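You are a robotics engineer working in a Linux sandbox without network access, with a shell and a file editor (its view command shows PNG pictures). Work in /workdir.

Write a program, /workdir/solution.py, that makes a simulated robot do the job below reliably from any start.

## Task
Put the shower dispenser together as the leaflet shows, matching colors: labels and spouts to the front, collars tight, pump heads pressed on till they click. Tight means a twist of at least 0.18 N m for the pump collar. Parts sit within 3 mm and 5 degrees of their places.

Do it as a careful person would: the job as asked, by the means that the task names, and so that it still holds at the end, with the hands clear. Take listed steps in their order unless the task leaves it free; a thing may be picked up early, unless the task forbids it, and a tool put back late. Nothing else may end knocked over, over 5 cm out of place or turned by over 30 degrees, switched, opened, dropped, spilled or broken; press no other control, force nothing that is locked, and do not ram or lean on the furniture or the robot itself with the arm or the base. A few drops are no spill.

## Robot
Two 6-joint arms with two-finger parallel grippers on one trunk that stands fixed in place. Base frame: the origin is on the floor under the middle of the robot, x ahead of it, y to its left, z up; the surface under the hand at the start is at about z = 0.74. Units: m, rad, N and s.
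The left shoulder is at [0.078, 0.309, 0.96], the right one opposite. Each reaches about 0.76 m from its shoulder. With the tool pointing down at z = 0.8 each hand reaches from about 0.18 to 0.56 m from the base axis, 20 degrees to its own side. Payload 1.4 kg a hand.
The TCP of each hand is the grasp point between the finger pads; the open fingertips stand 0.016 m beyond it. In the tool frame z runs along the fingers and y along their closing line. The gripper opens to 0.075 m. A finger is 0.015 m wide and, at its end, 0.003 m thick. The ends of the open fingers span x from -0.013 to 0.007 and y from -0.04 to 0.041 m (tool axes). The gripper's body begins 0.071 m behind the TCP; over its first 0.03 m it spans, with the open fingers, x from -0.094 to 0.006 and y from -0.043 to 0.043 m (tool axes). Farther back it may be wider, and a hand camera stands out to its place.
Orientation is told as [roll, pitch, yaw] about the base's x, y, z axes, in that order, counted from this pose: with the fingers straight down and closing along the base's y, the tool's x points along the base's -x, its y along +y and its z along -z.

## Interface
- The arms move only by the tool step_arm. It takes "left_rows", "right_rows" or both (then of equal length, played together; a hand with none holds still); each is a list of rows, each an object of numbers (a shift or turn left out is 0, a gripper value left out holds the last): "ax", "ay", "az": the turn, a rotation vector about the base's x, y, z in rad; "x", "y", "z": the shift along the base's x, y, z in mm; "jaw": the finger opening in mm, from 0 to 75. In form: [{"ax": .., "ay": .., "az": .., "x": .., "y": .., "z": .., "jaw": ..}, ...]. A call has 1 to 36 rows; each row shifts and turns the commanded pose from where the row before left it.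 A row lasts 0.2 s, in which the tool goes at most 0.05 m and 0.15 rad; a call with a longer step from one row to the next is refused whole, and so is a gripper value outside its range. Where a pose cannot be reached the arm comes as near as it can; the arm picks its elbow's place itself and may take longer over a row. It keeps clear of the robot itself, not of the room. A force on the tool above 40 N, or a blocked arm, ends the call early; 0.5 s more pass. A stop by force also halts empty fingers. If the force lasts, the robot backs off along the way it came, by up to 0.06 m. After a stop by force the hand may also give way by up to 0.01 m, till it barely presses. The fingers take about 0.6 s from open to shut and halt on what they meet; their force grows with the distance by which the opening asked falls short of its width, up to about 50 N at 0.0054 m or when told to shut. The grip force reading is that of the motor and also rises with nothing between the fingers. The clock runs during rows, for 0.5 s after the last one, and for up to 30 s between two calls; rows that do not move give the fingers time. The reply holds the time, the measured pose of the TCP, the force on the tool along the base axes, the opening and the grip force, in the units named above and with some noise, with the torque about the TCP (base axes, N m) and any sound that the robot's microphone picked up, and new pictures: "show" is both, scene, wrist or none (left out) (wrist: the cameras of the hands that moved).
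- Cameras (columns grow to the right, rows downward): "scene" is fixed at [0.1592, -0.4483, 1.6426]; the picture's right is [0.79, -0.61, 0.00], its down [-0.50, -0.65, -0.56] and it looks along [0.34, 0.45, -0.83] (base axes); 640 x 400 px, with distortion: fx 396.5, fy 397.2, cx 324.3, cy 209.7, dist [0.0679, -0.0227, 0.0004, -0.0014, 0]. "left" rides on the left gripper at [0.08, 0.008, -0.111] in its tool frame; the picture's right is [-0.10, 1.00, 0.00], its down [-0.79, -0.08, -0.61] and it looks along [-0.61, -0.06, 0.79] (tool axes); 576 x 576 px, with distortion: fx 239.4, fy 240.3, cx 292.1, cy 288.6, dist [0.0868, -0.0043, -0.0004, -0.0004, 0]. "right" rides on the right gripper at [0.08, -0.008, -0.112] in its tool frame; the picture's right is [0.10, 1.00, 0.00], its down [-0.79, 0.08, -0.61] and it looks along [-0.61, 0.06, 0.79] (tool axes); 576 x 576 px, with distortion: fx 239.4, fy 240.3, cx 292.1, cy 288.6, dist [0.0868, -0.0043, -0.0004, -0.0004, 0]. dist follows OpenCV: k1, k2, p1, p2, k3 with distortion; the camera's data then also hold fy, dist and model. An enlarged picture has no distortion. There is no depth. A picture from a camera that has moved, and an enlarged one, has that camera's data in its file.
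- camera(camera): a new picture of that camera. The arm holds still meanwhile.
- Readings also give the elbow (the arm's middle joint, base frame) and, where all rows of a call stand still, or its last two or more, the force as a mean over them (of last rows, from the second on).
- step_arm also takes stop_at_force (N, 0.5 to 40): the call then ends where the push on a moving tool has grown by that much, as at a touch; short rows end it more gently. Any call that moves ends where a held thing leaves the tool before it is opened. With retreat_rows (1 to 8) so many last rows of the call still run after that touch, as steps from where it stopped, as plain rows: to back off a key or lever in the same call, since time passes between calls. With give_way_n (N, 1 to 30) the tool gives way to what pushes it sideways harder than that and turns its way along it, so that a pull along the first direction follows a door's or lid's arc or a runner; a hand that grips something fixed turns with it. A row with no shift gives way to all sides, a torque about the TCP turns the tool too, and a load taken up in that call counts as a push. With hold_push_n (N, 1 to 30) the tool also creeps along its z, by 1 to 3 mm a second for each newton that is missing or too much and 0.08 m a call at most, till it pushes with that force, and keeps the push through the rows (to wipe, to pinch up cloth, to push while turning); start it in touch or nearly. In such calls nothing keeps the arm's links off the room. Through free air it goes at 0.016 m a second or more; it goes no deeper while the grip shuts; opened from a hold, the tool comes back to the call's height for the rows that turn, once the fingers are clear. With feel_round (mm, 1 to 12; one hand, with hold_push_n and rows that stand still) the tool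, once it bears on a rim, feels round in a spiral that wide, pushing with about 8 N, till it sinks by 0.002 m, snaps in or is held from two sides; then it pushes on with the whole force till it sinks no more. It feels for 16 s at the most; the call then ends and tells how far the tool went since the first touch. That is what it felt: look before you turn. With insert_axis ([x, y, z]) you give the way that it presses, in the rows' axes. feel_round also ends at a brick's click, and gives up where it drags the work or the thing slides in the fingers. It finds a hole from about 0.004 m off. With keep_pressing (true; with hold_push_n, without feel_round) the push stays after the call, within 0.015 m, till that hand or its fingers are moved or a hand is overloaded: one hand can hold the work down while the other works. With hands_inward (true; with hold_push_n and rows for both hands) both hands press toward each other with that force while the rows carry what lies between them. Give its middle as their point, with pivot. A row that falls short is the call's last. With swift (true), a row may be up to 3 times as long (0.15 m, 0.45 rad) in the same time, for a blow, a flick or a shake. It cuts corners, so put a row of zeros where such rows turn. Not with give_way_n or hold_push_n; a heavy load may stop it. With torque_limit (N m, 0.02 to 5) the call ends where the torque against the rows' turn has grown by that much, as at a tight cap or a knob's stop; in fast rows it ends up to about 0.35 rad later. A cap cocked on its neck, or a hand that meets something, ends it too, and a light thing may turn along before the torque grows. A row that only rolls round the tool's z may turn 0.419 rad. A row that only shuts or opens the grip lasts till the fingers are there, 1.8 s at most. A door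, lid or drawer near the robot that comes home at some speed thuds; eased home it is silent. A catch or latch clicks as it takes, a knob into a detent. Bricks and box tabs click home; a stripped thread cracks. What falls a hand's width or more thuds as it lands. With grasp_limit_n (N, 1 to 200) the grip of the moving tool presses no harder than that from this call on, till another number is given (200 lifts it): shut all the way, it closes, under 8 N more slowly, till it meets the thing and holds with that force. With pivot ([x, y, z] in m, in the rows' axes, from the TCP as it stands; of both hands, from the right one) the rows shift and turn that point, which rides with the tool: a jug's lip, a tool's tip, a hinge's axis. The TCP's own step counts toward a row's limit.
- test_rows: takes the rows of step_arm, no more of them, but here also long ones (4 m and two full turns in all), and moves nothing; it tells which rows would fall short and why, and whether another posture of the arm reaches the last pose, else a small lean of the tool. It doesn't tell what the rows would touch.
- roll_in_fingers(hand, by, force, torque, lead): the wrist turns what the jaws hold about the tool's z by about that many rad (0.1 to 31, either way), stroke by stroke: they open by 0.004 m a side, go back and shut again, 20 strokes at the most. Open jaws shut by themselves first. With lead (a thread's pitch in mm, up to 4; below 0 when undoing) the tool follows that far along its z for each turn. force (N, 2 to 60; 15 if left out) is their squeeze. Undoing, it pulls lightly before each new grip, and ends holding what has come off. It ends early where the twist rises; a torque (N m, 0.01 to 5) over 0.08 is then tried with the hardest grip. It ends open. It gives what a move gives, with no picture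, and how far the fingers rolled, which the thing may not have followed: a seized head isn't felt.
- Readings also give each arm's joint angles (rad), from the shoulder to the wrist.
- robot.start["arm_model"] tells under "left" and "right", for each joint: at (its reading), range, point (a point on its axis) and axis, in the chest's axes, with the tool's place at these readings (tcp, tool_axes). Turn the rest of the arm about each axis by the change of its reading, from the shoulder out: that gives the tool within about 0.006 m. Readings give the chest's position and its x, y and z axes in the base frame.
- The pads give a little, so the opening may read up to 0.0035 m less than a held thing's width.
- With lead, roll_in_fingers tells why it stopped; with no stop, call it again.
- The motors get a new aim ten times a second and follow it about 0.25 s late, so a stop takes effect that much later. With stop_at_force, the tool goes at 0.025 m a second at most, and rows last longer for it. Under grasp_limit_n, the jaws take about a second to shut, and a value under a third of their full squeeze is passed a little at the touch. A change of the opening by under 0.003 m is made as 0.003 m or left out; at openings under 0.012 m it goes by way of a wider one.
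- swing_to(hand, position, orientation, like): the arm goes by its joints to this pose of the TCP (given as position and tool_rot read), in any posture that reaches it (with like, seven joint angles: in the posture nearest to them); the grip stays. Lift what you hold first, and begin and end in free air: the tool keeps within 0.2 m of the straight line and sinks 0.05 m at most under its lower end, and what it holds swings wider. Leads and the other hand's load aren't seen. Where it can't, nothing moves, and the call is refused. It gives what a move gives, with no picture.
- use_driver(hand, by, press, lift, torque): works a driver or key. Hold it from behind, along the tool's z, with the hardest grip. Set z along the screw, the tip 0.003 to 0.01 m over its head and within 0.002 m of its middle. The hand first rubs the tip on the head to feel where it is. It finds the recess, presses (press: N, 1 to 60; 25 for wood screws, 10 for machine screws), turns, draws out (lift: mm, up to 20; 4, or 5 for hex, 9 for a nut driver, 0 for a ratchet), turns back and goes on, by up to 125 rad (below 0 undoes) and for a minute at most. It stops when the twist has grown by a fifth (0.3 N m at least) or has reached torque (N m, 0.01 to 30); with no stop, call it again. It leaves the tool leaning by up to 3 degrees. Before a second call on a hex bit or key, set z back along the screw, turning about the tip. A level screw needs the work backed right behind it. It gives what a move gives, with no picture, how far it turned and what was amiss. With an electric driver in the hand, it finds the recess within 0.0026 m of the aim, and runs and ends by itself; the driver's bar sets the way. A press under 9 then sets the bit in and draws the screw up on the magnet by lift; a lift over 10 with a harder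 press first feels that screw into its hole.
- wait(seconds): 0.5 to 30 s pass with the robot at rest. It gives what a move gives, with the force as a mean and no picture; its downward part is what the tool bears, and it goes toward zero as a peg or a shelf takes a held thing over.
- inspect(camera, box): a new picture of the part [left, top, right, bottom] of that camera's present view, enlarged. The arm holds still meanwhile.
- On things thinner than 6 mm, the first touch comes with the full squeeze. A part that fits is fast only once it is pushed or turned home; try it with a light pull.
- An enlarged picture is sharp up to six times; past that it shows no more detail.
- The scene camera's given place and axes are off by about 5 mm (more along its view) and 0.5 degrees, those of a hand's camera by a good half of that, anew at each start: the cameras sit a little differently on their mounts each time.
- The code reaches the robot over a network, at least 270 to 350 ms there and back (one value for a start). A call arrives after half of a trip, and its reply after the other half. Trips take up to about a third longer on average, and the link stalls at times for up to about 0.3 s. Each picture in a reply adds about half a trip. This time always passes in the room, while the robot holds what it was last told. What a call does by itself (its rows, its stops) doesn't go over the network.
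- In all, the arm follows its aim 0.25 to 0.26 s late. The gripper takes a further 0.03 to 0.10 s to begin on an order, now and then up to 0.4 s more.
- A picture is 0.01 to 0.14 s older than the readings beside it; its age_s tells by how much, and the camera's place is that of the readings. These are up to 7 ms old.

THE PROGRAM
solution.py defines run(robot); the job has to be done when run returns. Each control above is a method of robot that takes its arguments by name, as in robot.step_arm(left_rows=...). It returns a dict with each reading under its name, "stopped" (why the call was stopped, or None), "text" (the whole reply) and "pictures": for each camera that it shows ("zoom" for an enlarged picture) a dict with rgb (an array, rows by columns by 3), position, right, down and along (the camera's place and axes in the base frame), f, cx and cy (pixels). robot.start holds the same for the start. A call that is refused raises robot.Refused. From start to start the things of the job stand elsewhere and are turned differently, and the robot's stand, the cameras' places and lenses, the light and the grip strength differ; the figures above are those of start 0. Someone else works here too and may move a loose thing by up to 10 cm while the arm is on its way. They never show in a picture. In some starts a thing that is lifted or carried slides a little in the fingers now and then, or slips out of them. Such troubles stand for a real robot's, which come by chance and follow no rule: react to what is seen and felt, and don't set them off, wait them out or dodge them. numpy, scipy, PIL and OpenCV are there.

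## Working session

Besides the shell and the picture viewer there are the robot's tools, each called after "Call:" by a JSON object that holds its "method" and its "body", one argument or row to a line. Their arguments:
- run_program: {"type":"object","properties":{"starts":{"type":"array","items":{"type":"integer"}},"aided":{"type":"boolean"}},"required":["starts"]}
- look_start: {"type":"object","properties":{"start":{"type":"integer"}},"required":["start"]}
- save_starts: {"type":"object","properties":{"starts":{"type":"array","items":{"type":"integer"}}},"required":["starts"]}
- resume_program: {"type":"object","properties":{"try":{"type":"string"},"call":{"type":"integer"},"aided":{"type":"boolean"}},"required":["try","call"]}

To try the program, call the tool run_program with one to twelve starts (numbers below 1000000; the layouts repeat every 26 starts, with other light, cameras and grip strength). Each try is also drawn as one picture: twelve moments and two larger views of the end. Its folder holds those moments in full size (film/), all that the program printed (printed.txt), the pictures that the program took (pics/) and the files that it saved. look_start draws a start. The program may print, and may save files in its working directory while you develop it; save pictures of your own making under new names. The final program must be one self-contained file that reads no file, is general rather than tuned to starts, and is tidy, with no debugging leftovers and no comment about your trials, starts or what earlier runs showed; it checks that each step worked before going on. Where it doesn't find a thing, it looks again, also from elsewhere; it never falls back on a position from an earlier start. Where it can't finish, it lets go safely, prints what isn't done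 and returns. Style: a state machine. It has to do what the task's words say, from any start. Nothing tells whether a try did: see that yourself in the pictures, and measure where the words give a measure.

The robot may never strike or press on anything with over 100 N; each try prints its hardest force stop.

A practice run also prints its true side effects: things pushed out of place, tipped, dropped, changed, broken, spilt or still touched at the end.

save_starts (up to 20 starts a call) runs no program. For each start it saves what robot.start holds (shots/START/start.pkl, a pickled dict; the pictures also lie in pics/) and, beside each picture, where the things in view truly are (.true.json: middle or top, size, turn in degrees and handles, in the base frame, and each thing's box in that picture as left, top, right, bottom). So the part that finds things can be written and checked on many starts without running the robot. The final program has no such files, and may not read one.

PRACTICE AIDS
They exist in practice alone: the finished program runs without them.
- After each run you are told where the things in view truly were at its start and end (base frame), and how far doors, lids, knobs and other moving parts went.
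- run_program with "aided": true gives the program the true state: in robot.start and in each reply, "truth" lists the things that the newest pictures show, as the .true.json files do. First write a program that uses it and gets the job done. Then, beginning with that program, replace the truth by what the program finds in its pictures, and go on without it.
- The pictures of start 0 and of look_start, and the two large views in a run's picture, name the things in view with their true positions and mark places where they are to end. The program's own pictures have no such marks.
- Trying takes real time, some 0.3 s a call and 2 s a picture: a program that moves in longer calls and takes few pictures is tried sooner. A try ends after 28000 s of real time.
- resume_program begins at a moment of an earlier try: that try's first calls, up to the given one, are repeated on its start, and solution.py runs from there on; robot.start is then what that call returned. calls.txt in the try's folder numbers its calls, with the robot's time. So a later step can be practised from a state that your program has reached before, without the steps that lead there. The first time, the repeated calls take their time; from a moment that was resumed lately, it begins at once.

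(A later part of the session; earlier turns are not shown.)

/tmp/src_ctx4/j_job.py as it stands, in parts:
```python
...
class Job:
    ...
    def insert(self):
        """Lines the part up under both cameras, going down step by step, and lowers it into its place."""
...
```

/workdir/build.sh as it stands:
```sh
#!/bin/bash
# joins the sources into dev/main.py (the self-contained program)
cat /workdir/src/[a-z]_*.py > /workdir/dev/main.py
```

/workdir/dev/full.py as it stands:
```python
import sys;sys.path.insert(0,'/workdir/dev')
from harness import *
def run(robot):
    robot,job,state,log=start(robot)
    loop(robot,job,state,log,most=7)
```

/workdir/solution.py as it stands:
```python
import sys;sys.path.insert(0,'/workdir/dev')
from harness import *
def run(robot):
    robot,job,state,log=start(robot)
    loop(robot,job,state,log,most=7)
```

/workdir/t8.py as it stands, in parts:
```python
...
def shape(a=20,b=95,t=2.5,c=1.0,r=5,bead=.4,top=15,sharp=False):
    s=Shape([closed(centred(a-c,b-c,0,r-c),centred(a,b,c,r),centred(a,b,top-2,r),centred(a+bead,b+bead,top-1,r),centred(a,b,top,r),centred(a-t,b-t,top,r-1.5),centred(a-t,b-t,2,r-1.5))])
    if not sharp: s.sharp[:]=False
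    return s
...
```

```bash
cd /workdir && sed -n 140,190p runs/019_start54/log.txt | cut -c1-170; sed -n 335,360p runs/019_start54/log.txt | cut -c1-170;  sed -n 228,250p runs/019_start163/log.txt | cut -c1-170
```

```text
60 78    see 60 holder 0.59/335 d=1.0 0.0deg
60 78    see 60 trough 0.73/206 d=1.4 0.8deg
60 78   miss 0.6 h 3.4 [0.06 0.5 ]
61 80 == align trough left lean 2 head -88  cpu 10
61 80   miss 4.3 h 6.9 [-2.63  3.42]
63 80    see 62 holder 0.71/290 d=2.6 0.3deg
63 80    see 62 trough 0.76/376 d=0.5 0.1deg
63 80    see 63 holder 0.56/340 d=0.1 0.0deg
63 80    see 63 trough 0.68/252 d=0.8 0.1deg
63 80    doubt
63 80    see 62 trough 0.83/375 d=0.7 0.2deg
63 80    see 63 holder 0.58/338 d=0.7 0.2deg
63 80    see 62 holder 0.79/291 d=3.4 0.4deg
63 80    see 63 trough 0.68/252 d=1.8 0.4deg
63 80   miss 3.5 h 5.1 [-2.44  2.47]
64 84   nudge [ 0.   -0.94  0.    0.   -0.25  0.  ] err [ 0.08  0.26 -0.03  0.2  -0.57 -0.03] lead [ 0.07 -1.5   0.22 -0.19 -0.5  -0.14]
66 84    see 65 holder 0.76/287 d=0.7 0.1deg
66 84    see 65 trough 0.79/374 d=0.3 0.0deg
66 84    see 66 holder 0.59/345 d=0.2 0.1deg
66 84    see 66 trough 0.77/260 d=0.5 0.0deg
66 84   miss 2.1 h 9.3 [-2.1   0.22]
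67 86   nudge [ 0.    0.    0.   -0.41  0.27  0.  ] err [-0.    0.04  0.11  0.23 -0.04  0.  ] lead [ 0.04 -0.38  0.01 -0.67  0.66 -0.07]
67 86   miss 2.0 h 8.8 [-1.75  0.92]
68 88   nudge [ 0.    0.    0.   -0.42  0.    0.  ] err [-0.    0.08 -0.04  0.18 -0.01  0.  ] lead [ 0.02 -0.26  0.04 -0.85  0.33 -0.03]
70 88    see 69 holder 0.72/297 d=0.8 0.2deg
70 88    see 69 trough 0.76/374 d=0.1 0.0deg
70 88    see 70 holder 0.59/346 d=0.3 0.0deg
70 88    see 70 trough 0.73/260 d=1.2 0.1deg
70 88   miss 1.2 h 9.6 [-0.73  0.98]
71 91   nudge [ 0.    0.    0.    0.    0.   -0.41] err [-0.    0.03 -0.03  0.1  -0.12  0.32] lead [ 0.01 -0.15  0.05 -0.36  0.27 -0.79]
71 91   miss 1.4 h 9.4 [-1.19  0.79]
72 92   nudge [ 0.   0.   0.  -0.3  0.   0. ] err [-0.   -0.    0.03  0.21 -0.12 -0.04] lead [ 0.   -0.07 -0.   -0.65  0.24 -0.22]
72 92   miss 1.2 h 9.2 [-1.18  0.31]
72 92 == enter trough left lean 3 head -88  cpu 11
73 94   nudge [ 0.    1.43  0.   -1.26  0.    0.  ] err [-0.   -0.61  0.08  0.51 -0.01  0.  ] lead [ 0.    1.31 -0.08 -1.18  0.13 -0.11]
73 94   miss 1.0 h 3.3 [-1.   0.2]
74 95   nudge [ 0.    1.01  0.   -0.95  0.    0.  ] err [-0.   -0.63 -0.03  0.7   0.01 -0.43] lead [ 0.    1.96 -0.   -1.89  0.04  0.38]
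74 95   miss 0.7 h 0.8 [-0.54  0.05]
74 95 == lower trough left lean 3 head -89  cpu 11
74 95 == release trough left lean 3 head -89  cpu 11
76 98 == verify trough left lean 3 head -88  cpu 11
78 98    see 77 holder 0.66/347 d=1.5 0.2deg
78 98    see 77 trough 0.72/418 d=1.7 1.6deg
78 98    see 78 holder 0.57/348 d=0.3 0.0deg
78 98    see 78 trough 0.61/219 d=2.4 1.2deg
80 98    see 80 holder 0.73/438 d=1.1 0.4deg
80 98    see 80 trough 0.73/302 d=2.3 1.3deg
80 98 TROUBLE the trough is not in its place
80 98 == recover trough left lean 27 head -29  cpu 12
80 98 == choose trough left lean 27 head -29  cpu 12
80 98 == approach trough right lean 61 head 60  cpu 12
163 221    see 163 teal bottle 0.57/386 d=1.5 0.2deg
163 221    doubt
163 221    see 163 teal bottle 0.61/382 d=4.9 2.8deg
163 221    see 162 teal bottle 0.63/341 d=3.8 2.2deg
163 221    see 163 holder 0.61/309 d=3.5 0.6deg
163 221    see 162 holder 0.61/255 d=6.5 1.1deg
163 221 == carry teal bottle left lean 7 head -119  cpu 20
165 237 == put_down teal bottle left lean 7 head 70 STAGE cpu 24
166 237    see 166 teal bottle 0.70/364 d=0.2 0.1deg
167 240 == release teal bottle left lean 7 head 70 STAGE cpu 24
167 240   miss 2.1 h -0.6 [-1.62 -1.3 ]
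169 242 == verify teal bottle left lean 7 head 70 STAGE cpu 24
170 242    see 170 teal bottle 0.74/381 d=1.7 0.4deg
170 242 == choose teal bottle left lean 7 head 70 STAGE cpu 24
170 242 == approach purple bottle left lean 7 head 70 STAGE cpu 27
172 242    see 172 purple bottle 0.38/268 d=8.5 2.0deg
172 242    doubt
172 242    see 172 purple bottle 0.40/267 d=10.1 2.3deg
172 242 == grasp purple bottle left lean 47 head 8 STAGE cpu 27
174 242    see 174 purple bottle 0.32/300 d=2.8 0.2deg
174 242    doubt
174 242    see 174 purple bottle 0.27/303 d=0.8 0.8deg
174 242 TROUBLE the purple bottle is not between the fingers
174 242 == recover purple bottle left lean 46 head 6 STAGE cpu 28
175 257 == choose purple bottle left lean 45 head 6 STAGE cpu 28
175 257 == approach teal bottle left lean 45 head 6  cpu 28
114 173    see 114 holder 0.60/241 d=1.1 0.0deg
114 173    see 114 teal bottle 0.34/332 d=1.7 0.6deg
114 173    doubt
114 173    see 114 teal bottle 0.57/339 d=0.8 0.6deg
114 173    see 113 holder 0.68/284 d=1.9 0.9deg
114 173    see 114 holder 0.61/248 d=1.9 0.3deg
114 173    see 113 teal bottle 0.49/240 d=0.7 0.5deg
114 173 DONE teal bottle [ 0.2  0.4 -0.6] [ 0.2 -0.1  0.2] ([0.468, 0.049, 0.82], -90.0, 0)
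114 173 == choose teal bottle left lean 14 head -20  cpu 22
114 173 == approach purple bottle right lean 45 head 60  cpu 22
118 173    see 118 purple bottle 0.60/288 d=6.4 1.0deg
118 173 == grasp purple bottle right lean 22 head 70  cpu 22
120 173    see 120 purple bottle 0.56/322 d=0.2 0.1deg
121 187   nudge [ 0.    0.53  0.   -0.37  0.37  0.  ] err [ 0.   -0.13  0.02 -0.08 -0.27  0.  ] lead [ 0.18  0.83  0.27 -0.94  0.9  -0.13]
121 187   settle 1 calls [ 0.97 -0.19  0.86]
124 187    see 124 purple bottle 0.35/278 d=0.6 0.3deg
124 187    doubt
124 187    see 124 purple bottle 0.35/280 d=1.9 2.1deg
124 187 TROUBLE the purple bottle is not in the hand as it should be
124 187 == recover purple bottle right lean 22 head 70  cpu 22
124 187 == choose purple bottle right lean 22 head 70  cpu 22
124 187 == carry purple bottle right lean 22 head 70  cpu 22
126 201 == align purple bottle right lean 22 head 10  cpu 23
```

```bash
cd /workdir && python3 dev/tr.py 019_start54 52 100 trough holder | cut -c1-200; sed -n 110,140p runs/019_start54/log.txt | cut -c1-150; cat ov.py | head -40
```

```text
52 step l t70 n3 p[438, 120, 793] F[1, -1, 0] Tz0.01 w2.0 g50 | longtro (459, 133, 773) y-90 t1 | bambhol (492, 130, 766) y-90 t0
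53 step l t72 n3 p[438, 120, 793] F[0, 0, 0] Tz0.02 w2.0 g50
54 insp l
55 insp r
56 step l t75 n3 p[439, 119, 792] F[1, -1, 0] Tz-0.04 w2.0 g50 | longtro (460, 132, 772) y-90 t1 | bambhol (493, 130, 766) y-90 t0
57 step l t77 n5 p[438, 119, 786] F[-2, 2, 2] Tz-0.04 w2.0 g50 | longtro (460, 132, 768) y-90 t2
58 step l t78 n3 p[439, 119, 785] F[-2, 1, 5] Tz-0.01 w2.0 g50 | longtro (460, 132, 767) y-90 t2
59 insp l
60 insp r
61 step l t80 n2 p[437, 122, 789] F[2, -1, -3] Tz0.03 w2.0 g50 | longtro (458, 134, 768) y-90 t1
62 insp l
63 insp r
64 step l t84 n3 p[438, 120, 794] F[2, 0, -1] Tz-0.02 w2.0 g50 | longtro (458, 132, 772) y-90 t0
65 insp l
66 insp r
67 step l t86 n4 p[438, 121, 793] F[0, 1, -1] Tz0.00 w2.0 g50 | longtro (459, 133, 773) y-90 t0
68 step l t88 n3 p[439, 120, 793] F[1, -1, 0] Tz-0.01 w2.0 g50 | longtro (460, 133, 773) y-90 t0
69 insp l
70 insp r
71 step l t91 n3 p[438, 120, 793] F[0, 0, 0] Tz0.03 w2.0 g50
72 step l t92 n3 p[439, 120, 793] F[0, 0, 0] Tz0.01 w2.0 g50
73 step l t94 n4 p[439, 120, 787] F[-2, 1, 4] Tz0.01 w2.0 g50 | longtro (460, 133, 768) y-90 t1
74 step l t95 n4 p[439, 120, 785] F[-3, 1, 5] Tz-0.06 w2.0 g50 | longtro (460, 133, 766) y-90 t2
75 step l t97 n1 p[441, 119, 781] F[-4, 2, 4] Tz0.01 w12.0 g0
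76 step l t98 n3 p[441, 120, 806] F[2, -2, -3] Tz0.03 w12.0 g0 | longtro (460, 133, 767) y-90 t2
77 insp l
78 insp r
79 step l t102 n10 p[339, 188, 998] F[2, 0, 1] Tz-0.03 w75.0 g0
80 insp l
81 step l t105 n6 p[318, 299, 931] F[2, 1, 1] Tz0.07 w75.0 g0
82 step r t108 n9 p[439, 135, 822] F[-6, -7, 0] Tz-0.01 w26.2 g0
83 insp r
84 step r t110 n4 p[438, 130, 791] F[-4, -3, 1] Tz-0.05 w20.2 g0
85 insp r
86 step r t113 n4 p[438, 132, 792] F[-3, -2, 1] Tz0.00 w20.2 g0
87 step r t114 n3 p[439, 132, 793] F[1, 1, 0] Tz-0.01 w20.2 g0
88 step r t116 n3 p[438, 132, 793] F[-2, -2, 0] Tz-0.04 w20.2 g0
89 step r t117 n1 p[438, 132, 793] F[-2, -3, 0] Tz-0.04 w1.8 g50 | longtro (458, 133, 767) y-90 t2
90 step r t118 n4 p[435, 128, 835] F[-4, -3, -2] Tz-0.02 w1.8 g50 | longtro (455, 129, 808) y-90 t2
91 insp r
92 step r t120 n2 p[430, 126, 823] F[8, 8, -1] Tz0.02 w1.8 g50 | longtro (451, 125, 795) y-90 t1
93 insp r
94 insp l | longtro (451, 126, 795) y-90 t1
95 step r t123 n2 p[433, 130, 822] F[-8, -8, -1] Tz0.01 w1.8 g49 | longtro (455, 130, 797) y-90 t0
96 insp r | longtro (455, 130, 796) y-90 t0
97 insp l
98 step r t126 n4 p[434, 132, 813] F[0, -1, 1] Tz0.03 w1.8 g50 | longtro (456, 131, 787) y-90 t0
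99 step r t128 n3 p[433, 129, 804] F[-2, -2, 1] Tz-0.03 w1.8 g50 | longtro (455, 129, 778) y-89 t1
100 insp r
48 65    see 48 trough 0.65/249 d=1.8 0.1deg
48 65   miss 3.4 h 5.4 [-2.98  1.53]
49 68   nudge [ 0.   -0.91  0.    0.    0.    0.  ] err [ 0.01  0.27 -0.05  0.25 -0.32  0.1 ] lead [ 0.21 -1.12  0.   -0.44  0.   -0.36]
51 68    see 50 holder 0.79/297 d=1.5 0.3deg
51 68    see 50 trough 0.85/379 d=0.3 0.0deg
51 68    see 51 holder 0.57/347 d=0.3 0.1deg
51 68    see 51 trough 0.72/260 d=0.9 0.1deg
51 68    doubt
51 68    see 50 trough 0.87/379 d=0.5 0.3deg
51 68    see 51 holder 0.57/341 d=1.0 0.3deg
51 68    see 50 holder 0.79/297 d=1.3 0.3deg
51 68    see 51 trough 0.77/259 d=2.0 0.4deg
51 68   miss 2.0 h 9.9 [-1.69  1.14]
52 70   nudge [ 0.    0.    0.   -0.42  0.    0.  ] err [-0.   -0.    0.12  0.31  0.    0.  ] lead [ 0.1  -0.34 -0.11 -0.75 -0.   -0.18]
52 70   miss 2.3 h 9.5 [-1.92  1.29]
53 72   nudge [ 0.    0.    0.   -0.48  0.    0.  ] err [-0.   -0.04  0.12  0.24 -0.04  0.  ] lead [ 0.05 -0.13 -0.17 -1.    0.03 -0.09]
55 72    see 54 holder 0.76/297 d=0.8 0.1deg
55 72    see 54 trough 0.84/380 d=0.2 0.0deg
55 72    see 55 holder 0.59/344 d=1.0 0.2deg
55 72    see 55 trough 0.75/262 d=0.9 0.1deg
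55 72   miss 1.7 h 9.8 [-1.28  1.05]
56 75   nudge [ 0.    0.    0.   -0.33  0.    0.  ] err [-0.    0.14 -0.08 -0.04  0.01  0.  ] lead [ 0.03 -0.19 -0.01 -0.96  0.   -0.05]
56 75   miss 0.4 h 9.2 [0.29 0.14]
56 75 == enter trough left lean 2 head -88  cpu 10
57 77   nudge [ 0.    1.43  0.   -0.97  0.    0.  ] err [-0.   -0.69  0.27  0.19 -0.    0.  ] lead [ 0.01  1.38 -0.27 -1.15 -0.   -0.02]
57 77   miss 0.6 h 3.1 [-0.31  0.54]
58 78   nudge [ 0.    0.99  0.   -0.83  0.    0.  ] err [-0.   -0.75 -0.06  0.67 -0.    0.  ] lead [ 0.01  2.13 -0.07 -1.82 -0.   -0.01]
58 78   miss 0.4 h 1.7 [0.01 0.35]
60 78    see 59 holder 0.71/369 d=1.2 0.2deg
60 78    see 59 trough 0.80/372 d=0.1 1.1deg
60 78    see 60 holder 0.59/335 d=1.0 0.0deg
"""python3 ov.py RUN n1 n2 ... : pictures of these calls with the matched outlines (green = prior, red = match)"""
from dev.dbg import *
from harness import entries
run=sys.argv[1];args=sys.argv[2:];opt={a[0]:float(a[2:]) for a in args if '=' in a};ns=[int(a) for a in args if '=' not in a]
W=World(pickle.load(open('shots/0/start.pkl','rb')));S={t.name:t.shape for t in W.things}
ov={}
for e in entries(f'runs/{run}/ov.pkl'): ov.setdefault(e[0],[]).append(e)
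ims={}
for n,name,kw,r,tag in entries(f'runs/{run}/rec.pkl'):
    if n in ns and r['pictures']:
        p=Picture(list(rec.unpack(r)['pictures'].values())[0],None);im=np.uint8(255*(p.rgb/255)**.8).copy();txt=f'{n} {kw.get("camera","")[:1]}'
        for _,name,T,sup,poses,hands in ov.get(n,[]):
            bl=np.vstack([apply(P,S[k].triangles) for k,P in poses.items() if k!=name]+[apply(P,hand_shape(round(w/MM)).triangles) for P,w in hands])
            for TT,col in ([(poses[name],(0,255,0))] if opt.get('p') else [])+[(T,(255,0,0) if 'orange' not in name else (0,60,255))]:
                X_,_,_=outline(p,S[name],TT,bl,most=130)
                for q in p.project(apply(TT,X_)): cv2.circle(im,(int(q[0]*16),int(q[1]*16)),14,col,-1,cv2.LINE_AA,4)
            txt+=' %s%.2f'%(name.split()[-1][:2] if name[-1].isalpha() else name[:2],sup)
        cv2.putText(im,txt,(4,22),0,.7,(0,0,0),4);cv2.putText(im,txt,(4,22),0,.7,(255,255,0),2);ims[n]=im
save([ims[n] for n in ns if n in ims],cols=int(opt.get('c',3)),scale=opt.get('s',.75))
```

```bash
cd /workdir && python3 ov.py 019_start54 172 174 s=.8 && cp v/a.png v/b.png && python3 ov.py 019_start163 114 120 124 s=.8 && python3 - <<'E'
import cv2,numpy as np
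a,b=cv2.imread('/workdir/v/b.png'),cv2.imread('/workdir/v/a.png')
w=max(a.shape[1],b.shape[1]);f=lambda x:np.pad(x,((0,0),(0,w-x.shape[1]),(0,0)))
cv2.imwrite('/workdir/v/c.png',np.vstack([f(a),f(b)]))
E
cat src/c_vision.py
```

```text
# -------------------------------------------------------------------------------------------------------- vision

HUES = {'teal': (172, 20, 0.20, 0.34), 'purple': (275, 24, 0.18, 0.32), 'orange': (23, 10, 0.45, 0.62),
        'wood': (32, 15, 0.24, 0.38)}
COLOURS = ('teal', 'purple', 'orange')


def sample(image, uv):
    places = uv.reshape(len(uv), -1, 2).astype(np.float32)
    values = cv2.remap(image, places, None, cv2.INTER_LINEAR, borderMode=cv2.BORDER_REPLICATE)
    return values.reshape(uv.shape[:-1] + image.shape[2:])


class Lens:
    def __init__(self, raw):
        self.f = np.array([raw['f'], raw.get('fy') or raw['f']], float)
        self.c = np.array([raw['cx'], raw['cy']], float) - 0.5
        self.dist = None if raw.get('dist') is None else np.array(raw['dist'], float)
        self.size = np.array(raw['rgb'].shape[1::-1])

    def project(self, points):
        xy = points[..., :2] / np.maximum(points[..., 2:], 1e-3)
        if self.dist is not None:
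            k1, k2, p1, p2, k3 = self.dist
            x, y = xy[..., 0], xy[..., 1]
            r2 = np.minimum(x * x + y * y, 3.0)
            xy = xy * (1 + r2 * (k1 + r2 * (k2 + r2 * k3)))[..., None] + np.stack(
                [2 * p1 * x * y + p2 * (r2 + 2 * x * x), p1 * (r2 + 2 * y * y) + 2 * p2 * x * y], -1)
        return xy * self.f + self.c

    def inside(self, uv, border=0):
        return ((uv >= border) & (uv <= self.size - 1 - border)).all(-1)


class Picture(Lens):
    def __init__(self, raw, camera):
        super().__init__(raw)
        self.camera = camera
        u, _, vt = np.linalg.svd(np.c_[raw['right'], raw['down'], raw['along']])
        self.read = pose(u @ vt, raw['position'])
        self.rgb = cv2.GaussianBlur(raw['rgb'].astype(np.float32), (0, 0), 0.7)
        self.hsv = cv2.cvtColor(cv2.GaussianBlur(self.rgb, (0, 0), 0.8), cv2.COLOR_RGB2HSV)
        self.maps = {}

    def likeness(self, tint):
        """How well each pixel goes with a tint, from 0 to 1."""
        if tint not in self.maps:
            hue, saturation, value = cv2.split(self.hsv)
            if tint in HUES:
                middle, width, pale, full = HUES[tint]
                like = ramp(np.abs(hue - middle), width + 6, width) * ramp(saturation, pale, full) * ramp(value, 8, 20)
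            else:
                like = ramp(saturation * value / (value + 25), 0.4, 0.25)
                like *= ramp(value, 190, 130) if tint == 'black' else ramp(value, 25, 55)
            self.maps[tint] = like.astype(np.float32)
        return self.maps[tint]

    def contrast(self, tint):
        """A map in which a thing of this tint stands higher than what is round it."""
        if tint in HUES:
            return self.likeness(tint)
        light = np.log(self.rgb + 10)
        if tint == 'black':
            return self.likeness(tint) - light.mean(2)
        return self.likeness(tint) + light.mean(2) + 2 * np.clip(light[..., 0] - light[..., 2], -0.3, 0.25)


def hidden(points, triangles):
    """Which points lie behind any of the triangles, all in the camera's frame."""
    out = np.zeros(len(points), bool)
    if not len(points):
        return out
    flat, seen = triangles[..., :2] / np.maximum(triangles[..., 2:], 1e-3), points[:, :2] / points[:, 2:]
    depth = triangles[..., Z]
    overlap = ((flat.max(1) >= seen.min(0)) & (flat.min(1) <= seen.max(0))).all(1)
    t = triangles[(depth.max(1) > 0.005) & (depth.min(1) < points[:, Z].max()) & (overlap | (depth.min(1) < 0.005))]
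    normals = np.cross(t[:, 1] - t[:, 0], t[:, 2] - t[:, 0])
    level = (normals * t[:, 0]).sum(1)
    t, normals, level = t[level < 0], normals[level < 0], level[level < 0]
    sides = np.cross(t, np.roll(t, -1, 1))
    i, j = np.nonzero((points @ sides[:, 0].T <= 0) & (points @ sides[:, 1].T <= 0) & (points @ sides[:, 2].T <= 0))
    share = level[j] / np.minimum((points[i] * normals[j]).sum(1), -1e-20)
    out[i[(1 - share) * length(points[i]) > 0.0008]] = True
    return out


def outline(picture, shape, T, blockers, most=330):
    """Points of the shape's frame along its visible edges, the edges' outward normals in the picture, and which of
    the points lie on its silhouette. T is the shape's pose in the camera's frame."""
    A, B = apply(T, shape.ends[:, 0]), apply(T, shape.ends[:, 1])
    N = shape.normals @ T[:3, :3].T
    facing = (N * (A + B)[:, None]).sum(2) < 0
    rim = facing[:, 0] != facing[:, 1]
    edge = np.nonzero((rim | (shape.sharp & facing[:, 0])) & (np.minimum(A[:, Z], B[:, Z]) > 0.02))[0]
    span = length(picture.project(B[edge]) - picture.project(A[edge])) + 1e-9
    total = np.r_[0, np.cumsum(span)]
    places = np.arange(1.0, total[-1], max(2.5, total[-1] / 4000))
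    k = np.searchsorted(total, places) - 1
    edge, t = edge[k], (places - total[k]) / span[k]
    t = (t * A[edge, Z] / (t * A[edge, Z] + (1 - t) * B[edge, Z]))[:, None]
    P = A[edge] + (B[edge] - A[edge]) * t
    keep = np.nonzero(picture.inside(picture.project(P), 4))[0]
    keep = keep[::1 + len(keep) // (2 * most)]
    itself = apply(T, shape.triangles)
    keep = keep[~hidden(P[keep], np.vstack([itself, blockers]))]
    edge, P = edge[keep], P[keep]
    uv = picture.project(P)
    normal = unit(picture.project(P + (B[edge] - A[edge]) * 1e-3) - uv)[:, ::-1] * [1, -1]
    normal *= np.where(((picture.project(P + 1e-4 * N[edge].sum(1)) - uv) * normal).sum(1) < 0, -1, 1)[:, None]
    beyond = 3 * (P + np.c_[normal, np.zeros(len(P))] * 0.7 * MM)
    return apply(inverse(T), P), normal, rim[edge] & ~hidden(beyond, itself)


def edges_near(picture, tint, uv, normal, rim, reach):
    """For each point, the offsets along its normal of the edges that could be the thing's, and their worth."""
    steps = np.arange(-reach - 3, reach + 4)
    along = normal[:, ::-1] * [-1, 1]
    grid = (uv[:, None, None] + normal[:, None, None] * steps[:, None, None]
            + along[:, None, None] * np.array([-2.0, -1.0, 0.0, 1.0, 2.0])[:, None])
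    patch = sample(picture.rgb, grid)
    colour = patch.mean(2)
    slope = length(colour[:, 2:] - colour[:, :-2])
    before, here, after = slope[:, 1:-3], slope[:, 2:-2], slope[:, 3:-1]
    log = np.log(patch + 10)
    across = ((log[:, 4:-2] - log[:, 2:-4]).mean(2) ** 2).sum(2) / 4
    skewed = ((log[:, 3:-3, 3:] - log[:, 3:-3, :2]).mean(2) ** 2).sum(2) / 9
    worth = ((here >= before) & (here > after)) * across / (across + 3 * skewed + 0.035 ** 2)
    like = sample(picture.likeness(tint), grid[:, :, 2])
    inner, outer = like[:, :-6], like[:, 6:]
    if tint in HUES:
        strongest = worth.max(1)
        worth *= np.where(rim[:, None], 0.1 + inner * (0.9 - 0.25 * outer), 0.1 + 0.7 * np.maximum(inner, outer))
        # A glossy side goes pale towards its edge; the colour deeper inside then speaks for it.
        deep = sample(picture.likeness(tint), uv[:, None] - normal[:, None] * np.array([[10.0], [20.0], [35.0]]))
        worth *= np.maximum(0.75 * deep.max(1) * strongest / (worth.max(1) + 1e-6), 1)[:, None]
    else:
        worth *= 0.25 + 0.75 * inner
    if tint == 'black':
        worth *= np.where(rim[:, None] & (colour[:, 5:-1] < colour[:, 1:-5]).all(2), 0.4, 1.0)
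    offsets = steps[3:-3] + np.clip(0.5 * (before - after) / np.minimum(before - 2 * here + after, -1e-9), -0.5, 0.5)
    best = np.argsort(-worth, 1)[:, :6 if reach > 8 else 3]
    return np.take_along_axis(offsets, best, 1), np.take_along_axis(worth, best, 1)


@dataclass
class Match:
    """What a picture says of a pose T: the cost of a twist d from it is d' info d / 2 - pull' d. Support is the share
    of the outline that was found."""
    T: np.ndarray
    info: np.ndarray = None
    pull: np.ndarray = None
    support: float = 0.0
    points: int = 0


def register(picture, shape, tint, T, cov, blockers):
    """Matches a shape's edges to the picture, from many guesses drawn round T with the covariance cov. It allows for
    two flaws of the shape, being a little too fat and too large, so its size says little of how far it is."""
    root = np.linalg.cholesky(cov + 1e-12 * np.eye(6))
    random = np.random.default_rng(0)
    z, scatter = np.zeros(6), np.eye(6)
    for guesses in (70, 12, 1):
        here = T @ motion(root @ z)
        points, normal, rim = outline(picture, shape, here, blockers)
        if len(points) < 12:
            return Match(T)
        P = apply(here, points)
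        uv = picture.project(P)
        gain = np.stack([((picture.project(P + 1e-5 * a) - uv) * normal).sum(1) for a in here[:3, :3].T], 1) / 1e-5
        J = np.c_[gain, np.cross(points, gain)]
        A = J @ root
        doubt = np.percentile(np.sqrt(((A @ scatter) * A).sum(1)), 80)
        blur = picture.f[0] / np.median(P[:, Z]) * 0.2 * MM
        fine = max(0.9, blur)
        offsets, worth = edges_near(picture, tint, uv, normal, rim, int(min(2.8 * doubt + 2 * fine + 1, 70)))
        offsets += (A @ z)[:, None]
        share = min(1.0, 25 / len(points))
        trials = z + random.standard_normal((guesses, 6)) @ np.linalg.cholesky(scatter).T
        trials[0] = z
        for width in np.geomspace(max(fine, 0.45 * doubt), fine, 7):
            near = worth * np.exp(-0.5 * ((offsets - (trials @ A.T)[..., None]) / width) ** 2)
            total = near.sum(2) + 1e-12
            target = (near * offsets).sum(2) / total
            weight = total / (total + 0.2) * share / (0.12 + blur ** 2 + 0.25 * (width - fine) ** 2)
            H = (A.T * weight[:, None]) @ A + np.eye(6)
            trials = np.linalg.solve(H, ((weight * target) @ A)[..., None])[..., 0]
        count = np.where(rim, 1.0, 0.3)
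        count /= (np.abs(normal @ normal.T) ** 8 @ count + 0.15 * count.sum())
        support = near.max(2) @ count / count.sum()
        k = np.argmax(support - 0.006 * (trials ** 2).sum(1))
        misses, z = target[k] - A @ z, trials[k]
        scatter = np.linalg.inv(np.eye(6) + (H[k] - np.eye(6)) * (0.004 if guesses > 12 else 0.1))
    outward = points - points.mean(0)
    flaws = np.c_[0.7 * blur * rim, 0.2 * MM * (gain * outward).sum(1) / length(outward).mean()]
    weighted = (J.T - J.T * weight[k] @ flaws @ np.linalg.solve(flaws.T * weight[k] @ flaws + np.eye(2), flaws.T)) * weight[k]
    return Match(here, weighted @ J, weighted @ misses, support[k], len(points))


class Chart:
    """A picture as seen from above: how much it shows of a tint on level planes, and where it shows anything."""

    def __init__(self, picture, tint, bodies, allowed):
        self.picture, self.allowed, self.eye = picture, allowed, picture.camera.pose[:3, 3]
        self.view = inverse(picture.camera.pose)
        free = np.ones(picture.rgb.shape[:2], np.uint8)
        for T, shape in bodies:
            for P in (apply(self.view @ T, piece) for piece in shape.pieces):
                if P[:, Z].min() > 0.02:
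                    cv2.fillConvexPoly(free, cv2.convexHull(np.int32(np.clip(picture.project(P), -9999, 9999))), 0)
        self.maps = np.dstack([picture.contrast(tint), cv2.erode(free, np.ones((5, 5), np.uint8))]).astype(np.float32)

    def plane(self, xs, ys, height):
        places = np.stack([*np.meshgrid(xs, ys), np.full((len(ys), len(xs)), height)], -1)
        P = apply(self.view, places)
        uv = self.picture.project(P)
        values, free = cv2.split(sample(self.maps, uv))
        seen = free * (self.picture.inside(uv) & (P[..., Z] > 0.05) & self.allowed(places))
        return places, values * seen, seen

    def spots(self, middle, radius, height, size):
        """The places round a point, at a height, where there is a spot of about this size."""
        step = 0.004
        steps = np.arange(-radius - size, radius + size, step)
        places, values, seen = self.plane(middle[X] + steps, middle[Y] + steps, height)
        narrow, wide = (cv2.GaussianBlur(values, (0, 0), s / step) / (cv2.GaussianBlur(seen, (0, 0), s / step) + 0.02)
                        for s in (0.3 * size, 0.9 * size))
        spot = (narrow - wide) * seen
        peak = (spot > 0.05) & (spot == cv2.dilate(spot, np.ones((7, 7), np.uint8)))
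        peak &= length((places - middle)[..., :2]) < radius
        return places[peak][np.argsort(-spot[peak])[:5]]

    def overlay(self, shape, poses, play):
        """Slides the silhouettes of a shape at poses of one place by up to play metres. Gives for each how well it
        stands out where it does so best, and the pose that has it there."""
        centre = apply(poses, shape.centre[None]).mean((0, 1))
        rays = [apply(poses, piece) - self.eye for piece in shape.pieces]
        flat = [(self.eye - centre + r * (centre[Z] - self.eye[Z]) / np.minimum(r[..., Z:], -0.03))[..., :2] for r in rays]
        rim = min(0.25 * shape.radius, 0.008)
        half, cell = 40, (max(np.abs(f).max() for f in flat) + rim) / 40
        slack = int(play / cell)
        steps = np.arange(-half - slack, half + slack + 1) * cell
        _, values, seen = self.plane(centre[X] + steps, centre[Y] + steps, centre[Z])
        band = cv2.getStructuringElement(cv2.MORPH_ELLIPSE, (2 * max(1, round(rim / cell)) + 1,) * 2)
        found = []
        for k, T in enumerate(poses):
            mask = np.zeros((2 * half + 1,) * 2, np.float32)
            for corners in flat:
                cv2.fillConvexPoly(mask, cv2.convexHull(np.int32((corners[k] / cell + half) * 16)), 1, shift=4)
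            inner, inner_seen, outer, outer_seen = (cv2.matchTemplate(image, part / max(part.sum(), 1), cv2.TM_CCORR)
                                                    for part in (mask, cv2.dilate(mask, band) - mask)
                                                    for image in (values, seen))
            score = inner / (inner_seen + 1e-3) - outer / (outer_seen + 1e-3)
            _, best, _, place = cv2.minMaxLoc(score * ramp(inner_seen, 0.25, 1) ** 0.4 * ramp(outer_seen, 0.2, 0.5))
            found.append((best, shift(*(np.array(place) - slack) * cell) @ T))
        return found
```

View /workdir/v/c.png

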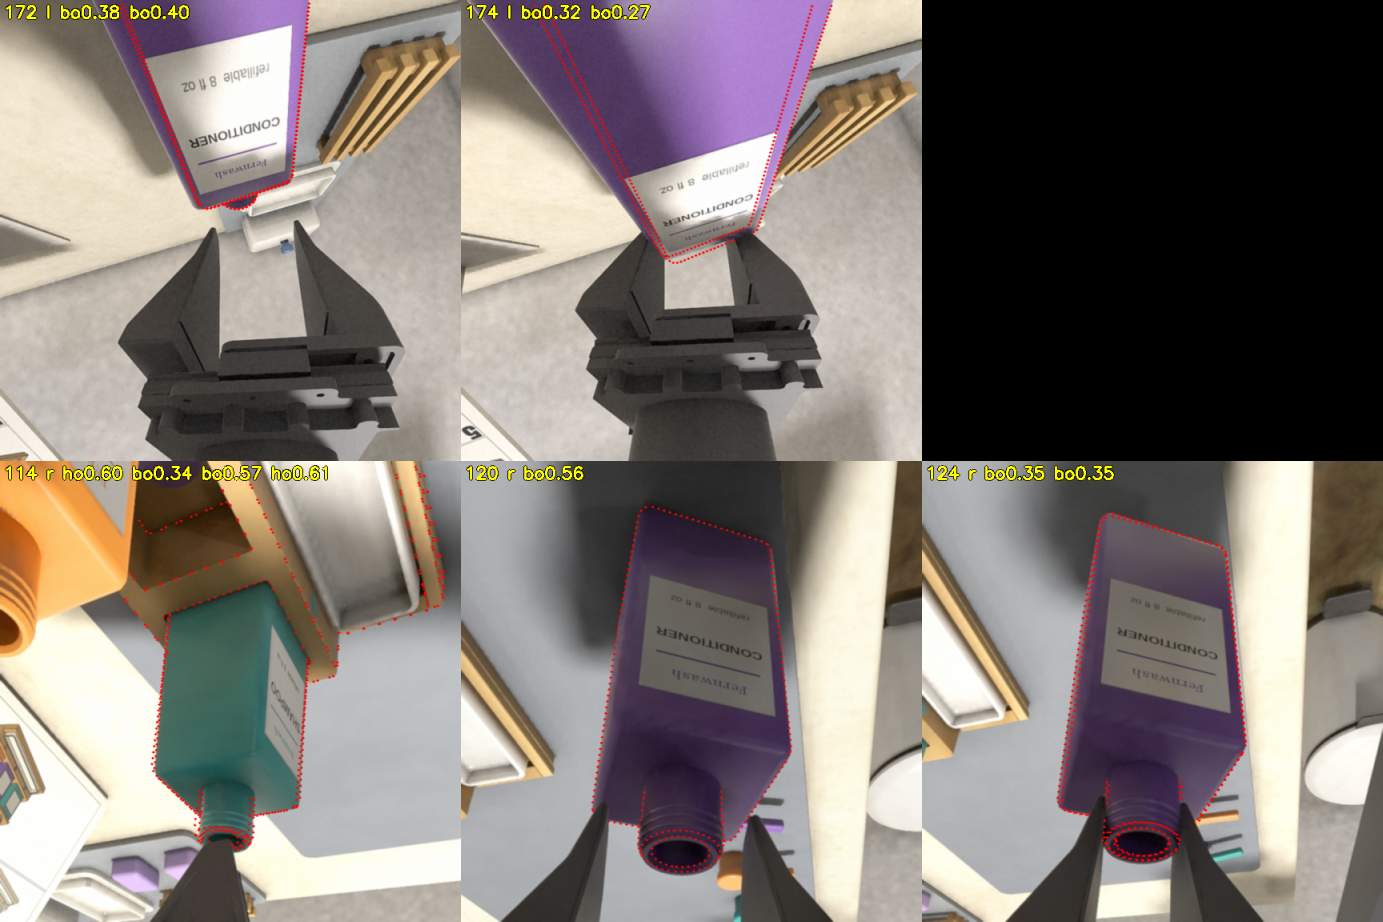

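```bash
cd /workdir && cat src/b_shapes.py
```

```text
# -------------------------------------------------------------------------------------------------------- shapes

def ring(x0, x1, y0, y1, z, r=0.0, steps=4):
    """The counter-clockwise outline of a level rectangle with corners of radius r."""
    a = np.linspace(0, np.pi / 2, steps if r else 1) + np.arange(4)[:, None] * np.pi / 2
    x = np.array([[x1 - r], [x0 + r], [x0 + r], [x1 - r]]) + r * np.cos(a)
    y = np.array([[y1 - r], [y1 - r], [y0 + r], [y0 + r]]) + r * np.sin(a)
    return np.c_[x.ravel(), y.ravel(), np.full(a.size, z)]


def centred(x, y, z, r=0.0):
    return ring(-x, x, -y, y, z, r)


def lathe(*profile, y=0.0, steps=28):
    a = np.arange(steps) * 2 * np.pi / steps
    return [np.c_[max(r, 0.01) * np.cos(a), y + max(r, 0.01) * np.sin(a), np.full(steps, z)] for r, z in profile]


def closed(*rings):
    first, last = (0.999 * r.mean(0) + 0.001 * r for r in (rings[0], rings[-1]))
    return [first, *rings, last]


def block(x0, x1, y0, y1, z0, z1, r=0.0):
    return closed(ring(x0, x1, y0, y1, z0, r), ring(x0, x1, y0, y1, z1, r))


class Shape:
    """A surface made of lofts, each a list of equally long rings. Solids give edges and take up room, details
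    give only edges, and fillers only hide what is behind them."""

    def __init__(self, solids, details=(), fillers=()):
        ends, normals, triangles = [], [], []
        for k, loft in enumerate([*solids, *details, *fillers]):
            V = np.array(loft, float) * MM
            W = np.roll(V, -1, 1)
            N = unit(np.cross(W[1:] - V[:-1], V[1:] - W[:-1]))
            triangles += [np.stack([V[:-1], W[:-1], W[1:]], 2), np.stack([V[:-1], W[1:], V[1:]], 2)]
            if k < len(solids) + len(details):
                ends += [np.stack([V[1:-1], W[1:-1]], 2), np.stack([V[:-1], V[1:]], 2)]
                normals += [np.stack([N[:-1], N[1:]], 2), np.stack([np.roll(N, 1, 1), N], 2)]
        self.ends = np.vstack([e.reshape(-1, 2, 3) for e in ends])
        self.normals = np.vstack([n.reshape(-1, 2, 3) for n in normals])
        self.sharp = (self.normals[:, 0] * self.normals[:, 1]).sum(1) < 0.5
        t = np.vstack([t.reshape(-1, 3, 3) for t in triangles])
        self.triangles = t[length(np.cross(t[:, 1] - t[:, 0], t[:, 2] - t[:, 0])) > 2e-7]
        self.pieces = [np.vstack(loft) * MM for loft in solids]
        low, high = (np.array([f(piece, 0) for piece in self.pieces]) for f in (np.min, np.max))
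        self.middles, self.halves = (low + high) / 2, (high - low) / 2
        diagonal = np.array([np.abs(p - m)[:, :2].sum(1).max() for p, m in zip(self.pieces, self.middles)])
        self.corners = np.minimum((self.halves[:, :2].sum(1) - diagonal) / (2 - 2 ** 0.5), self.halves[:, :2].min(1))
        self.centre = (low.min(0) + high.max(0)) / 2
        self.radius = length(np.vstack(self.pieces) - self.centre).max()
        grids = [np.meshgrid(*[np.linspace(a, b, int((b - a) / 0.03) + 2) for a, b in zip(*box)])
                 for box in zip(low, high)]
        self.points = np.vstack([np.stack(g, -1).reshape(-1, 3) for g in grids])

    def distance(self, points):
        """How far points of the shape's frame are from its solids; negative inside."""
        d = np.abs(points[..., None, :] - self.middles) - self.halves
        x, y = d[..., X] + self.corners, d[..., Y] + self.corners
        side = np.hypot(np.maximum(x, 0), np.maximum(y, 0)) + np.minimum(np.maximum(x, y), 0) - self.corners
        return (np.hypot(np.maximum(side, 0), np.maximum(d[..., Z], 0))
                + np.minimum(np.maximum(side, d[..., Z]), 0)).min(-1)


PITCH, SOCKET_X, FLOOR, BLOCK_TOP = 68.0, 25.5, 8.0, 36.0
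SHOULDER, NECK_TOP, FLANGE, STEM_TOP = 106.3, 129.0, 108.0, 144.0
SOCKETS = (-PITCH, 0.0, PITCH)


def holder_shape():
    half, top = 26.7, BLOCK_TOP
    solids = [[centred(61.5, 106, 0, 4), centred(62.5, 107, 0, 4), centred(62.5, 107, FLOOR, 4)],
              [ring(-12.5, 61.5, -104, 104, FLOOR, 4), ring(-11.5, 62.5, -107, 107, FLOOR, 4),
               ring(-11.5, 62.5, -107, 107, top, 4), ring(-10.5, 61.5, -106, 106, top, 4)],
              block(-62.5, -55.2, -107, 107, FLOOR, 13), block(-55.2, -11.5, 97.3, 107, FLOOR, 13.7),
              block(-55.2, -11.5, -107, -97.3, FLOOR, 13.7)]
    sockets = [[ring(SOCKET_X - h, SOCKET_X + h, y - h, y + h, z, 2)
                for h, z in ((half + 1, top), (half, top), (half, FLOOR), (half - 1, FLOOR))] for y in SOCKETS]
    walls = [(-106, -PITCH - 27.2), (27.2 - PITCH, -27.2), (27.2, PITCH - 27.2), (PITCH + 27.2, 106)]
    fillers = [block(-61.5, 61.5, -106, 106, 0, FLOOR - 0.1), block(-10.5, SOCKET_X - 27.2, -106, 106, 1, top - 0.1),
               block(SOCKET_X + 27.2, 61.5, -106, 106, 1, top - 0.1)]
    return Shape(solids, sockets, fillers + [block(-10.5, 61.5, a, b, 1, top - 0.1) for a, b in walls])


def bottle_shape():
    body = closed(*[centred(h, h, z, r) for h, z, r in ((24.5, 0, 3.3), (25.6, 0.4, 4), (26, 1.5, 4.3), (26, 103, 4.3),
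                                                        (25.2, 105.3, 4), (23.5, SHOULDER, 3.3))])
    neck = lathe((12, SHOULDER), (12, 118), (12.4, 119.5), (12.4, 127), (11.4, NECK_TOP), (8.4, NECK_TOP), (8.4, 107))
    return Shape([body, neck])


def pump_shape():
    return Shape([lathe((0, 0), (1.3, 0), (2.45, 2.5), (2.45, 67), steps=12),
                  lathe((2.45, 67), (7.05, 77), (7.05, FLANGE)),
                  lathe((7.05, FLANGE), (11.45, FLANGE), (11.45, 111), (7, 111)),
                  lathe((7, 111), (7, 123), (6, 125), (4, 125)),
                  lathe((4, 125), (4, 142), (3, STEM_TOP), (0, STEM_TOP), steps=20)])


def head_shape():
    body = lathe((0, 0), (11, 0), (11, 12), (12.4, 16), (12.4, 21.5), (11.95, 22.55), (10.9, 23), (0, 23))
    spout = closed(*[ring(k - 3.95, 3.95 - k, 15.4 + k, 22.2 - k, x, 1.7 - k)[:, [2, 0, 1]]
                     for x, k in ((-46, 1.4), (-45.4, 0.45), (-44.3, 0), (-11.5, 0))])
    return Shape([body, spout])


def trough_shape():
    shape = Shape([closed(centred(19, 94, 0, 3), centred(20.5, 95.5, 1.5, 4.5), centred(20.5, 95.5, 15, 4.5),
                          centred(18.5, 93.5, 15, 3), centred(18.5, 93.5, 2, 3))])
    shape.sharp[:] = False
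    return shape


def yoke_shape():
    plate = [centred(21, 99, 0), centred(22, 100, 0), centred(22, 100, 6), centred(21, 99, 6)]
    holes = [lathe((14.6, 6), (13.6, 6), (13.6, 0), (14.6, 0), y=y) for y in SOCKETS]
    bars = [(-99.5, -PITCH - 14), (14 - PITCH, -14), (14, PITCH - 14), (PITCH + 14, 99.5)]
    fillers = [block(-21.5, 21.5, a, b, 0.1, 5.9) for a, b in bars]
    return Shape([plate], holes, fillers + [block(a, a + 7.5, -99.5, 99.5, 0.1, 5.9) for a in (-21.5, 14)])


def rack_shape():
    return Shape([block(-20, 20, -90, 90, 111, 119), block(-20, 20, 80, 90, 0, 111), block(-20, 20, -90, -80, 0, 111)])


def collar_shape():
    return Shape([lathe((12.6, 15), (12.6, 0), (15.4, 0), (15.7, 0.6), (15.7, 18), (7.5, 18), (7.5, 15), (12.6, 15))])


@lru_cache(maxsize=64)
def hand_shape(jaw):
    """The fingers at an opening in mm, and the gripper's body, in the tool's frame."""
    h = jaw / 2
    cuts = ((-61, -91.3, 5.2, 3, 33), (-31.1, -48.1, 5.2, 2.3, 15.8), (-11, -28.9, 5.2, 0.7, 7.7),
            (11.9, -9.3, 7.4, 0, 1.9), (14.9, -4.5, 4.9, 0, 2))
    shape = Shape([closed(*[ring(a, b, h + inner, h + outer, z) for z, a, b, inner, outer in cuts]),
                   closed(*[ring(a, b, -h - outer, -h - inner, z) for z, a, b, inner, outer in cuts])],
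                  fillers=[block(-94, 8, -38 - h, 38 + h, -100, -57), block(-75, -13, -31, 31, -200, -100)])
    shape.sharp[:] = False
    return shape


FINGER_BALLS = np.array([(x, y, z, r) for xs, y, z, r in (
    ((3.5, -2), 1, 13.5, 2.5), ((3.5, -5, -12), 2, 4, 3), ((2.5, -10, -22), 4, -8, 4), ((0, -16, -32), 7, -22, 6.5),
    ((-3, -25, -48), 11, -38, 10), ((-9, -33, -56, -78), 17, -58, 16)) for x in xs]) * MM
BODY_BALLS = np.array([(x, y, -82, 17) for x in (-9, -44, -79) for y in (-28, 0, 28)] + [
    (-44, 0, -110, 33), (-44, 0, -140, 33), (-44, 0, -166, 45), (20, 2, -118, 7), (55, 5, -120, 7),
    (88, 8.5, -122.5, 17)]) * MM
TIPS, FINGERS = 16, 2 * len(FINGER_BALLS)


def hand_balls(jaw, side):
    """Balls (x, y, z, radius) that fill a hand, from the fingertips back."""
    finger = FINGER_BALLS + [0, jaw / 2, 0, 0]
    return np.vstack([np.stack([finger, finger * [1, -1, 1, 1]], 1).reshape(-1, 4), BODY_BALLS * [1, side, 1, 1]])
```

View /workdir/start0/pics/000_scene.png

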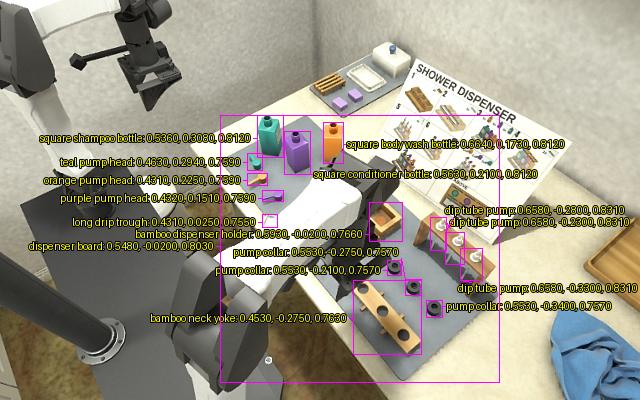

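```bash
cd /workdir && ./build.sh && cp dev/full.py solution.py && python3 -c "
import sys;sys.path.insert(0,'dev');import harness"
```

```text
(no output)
```

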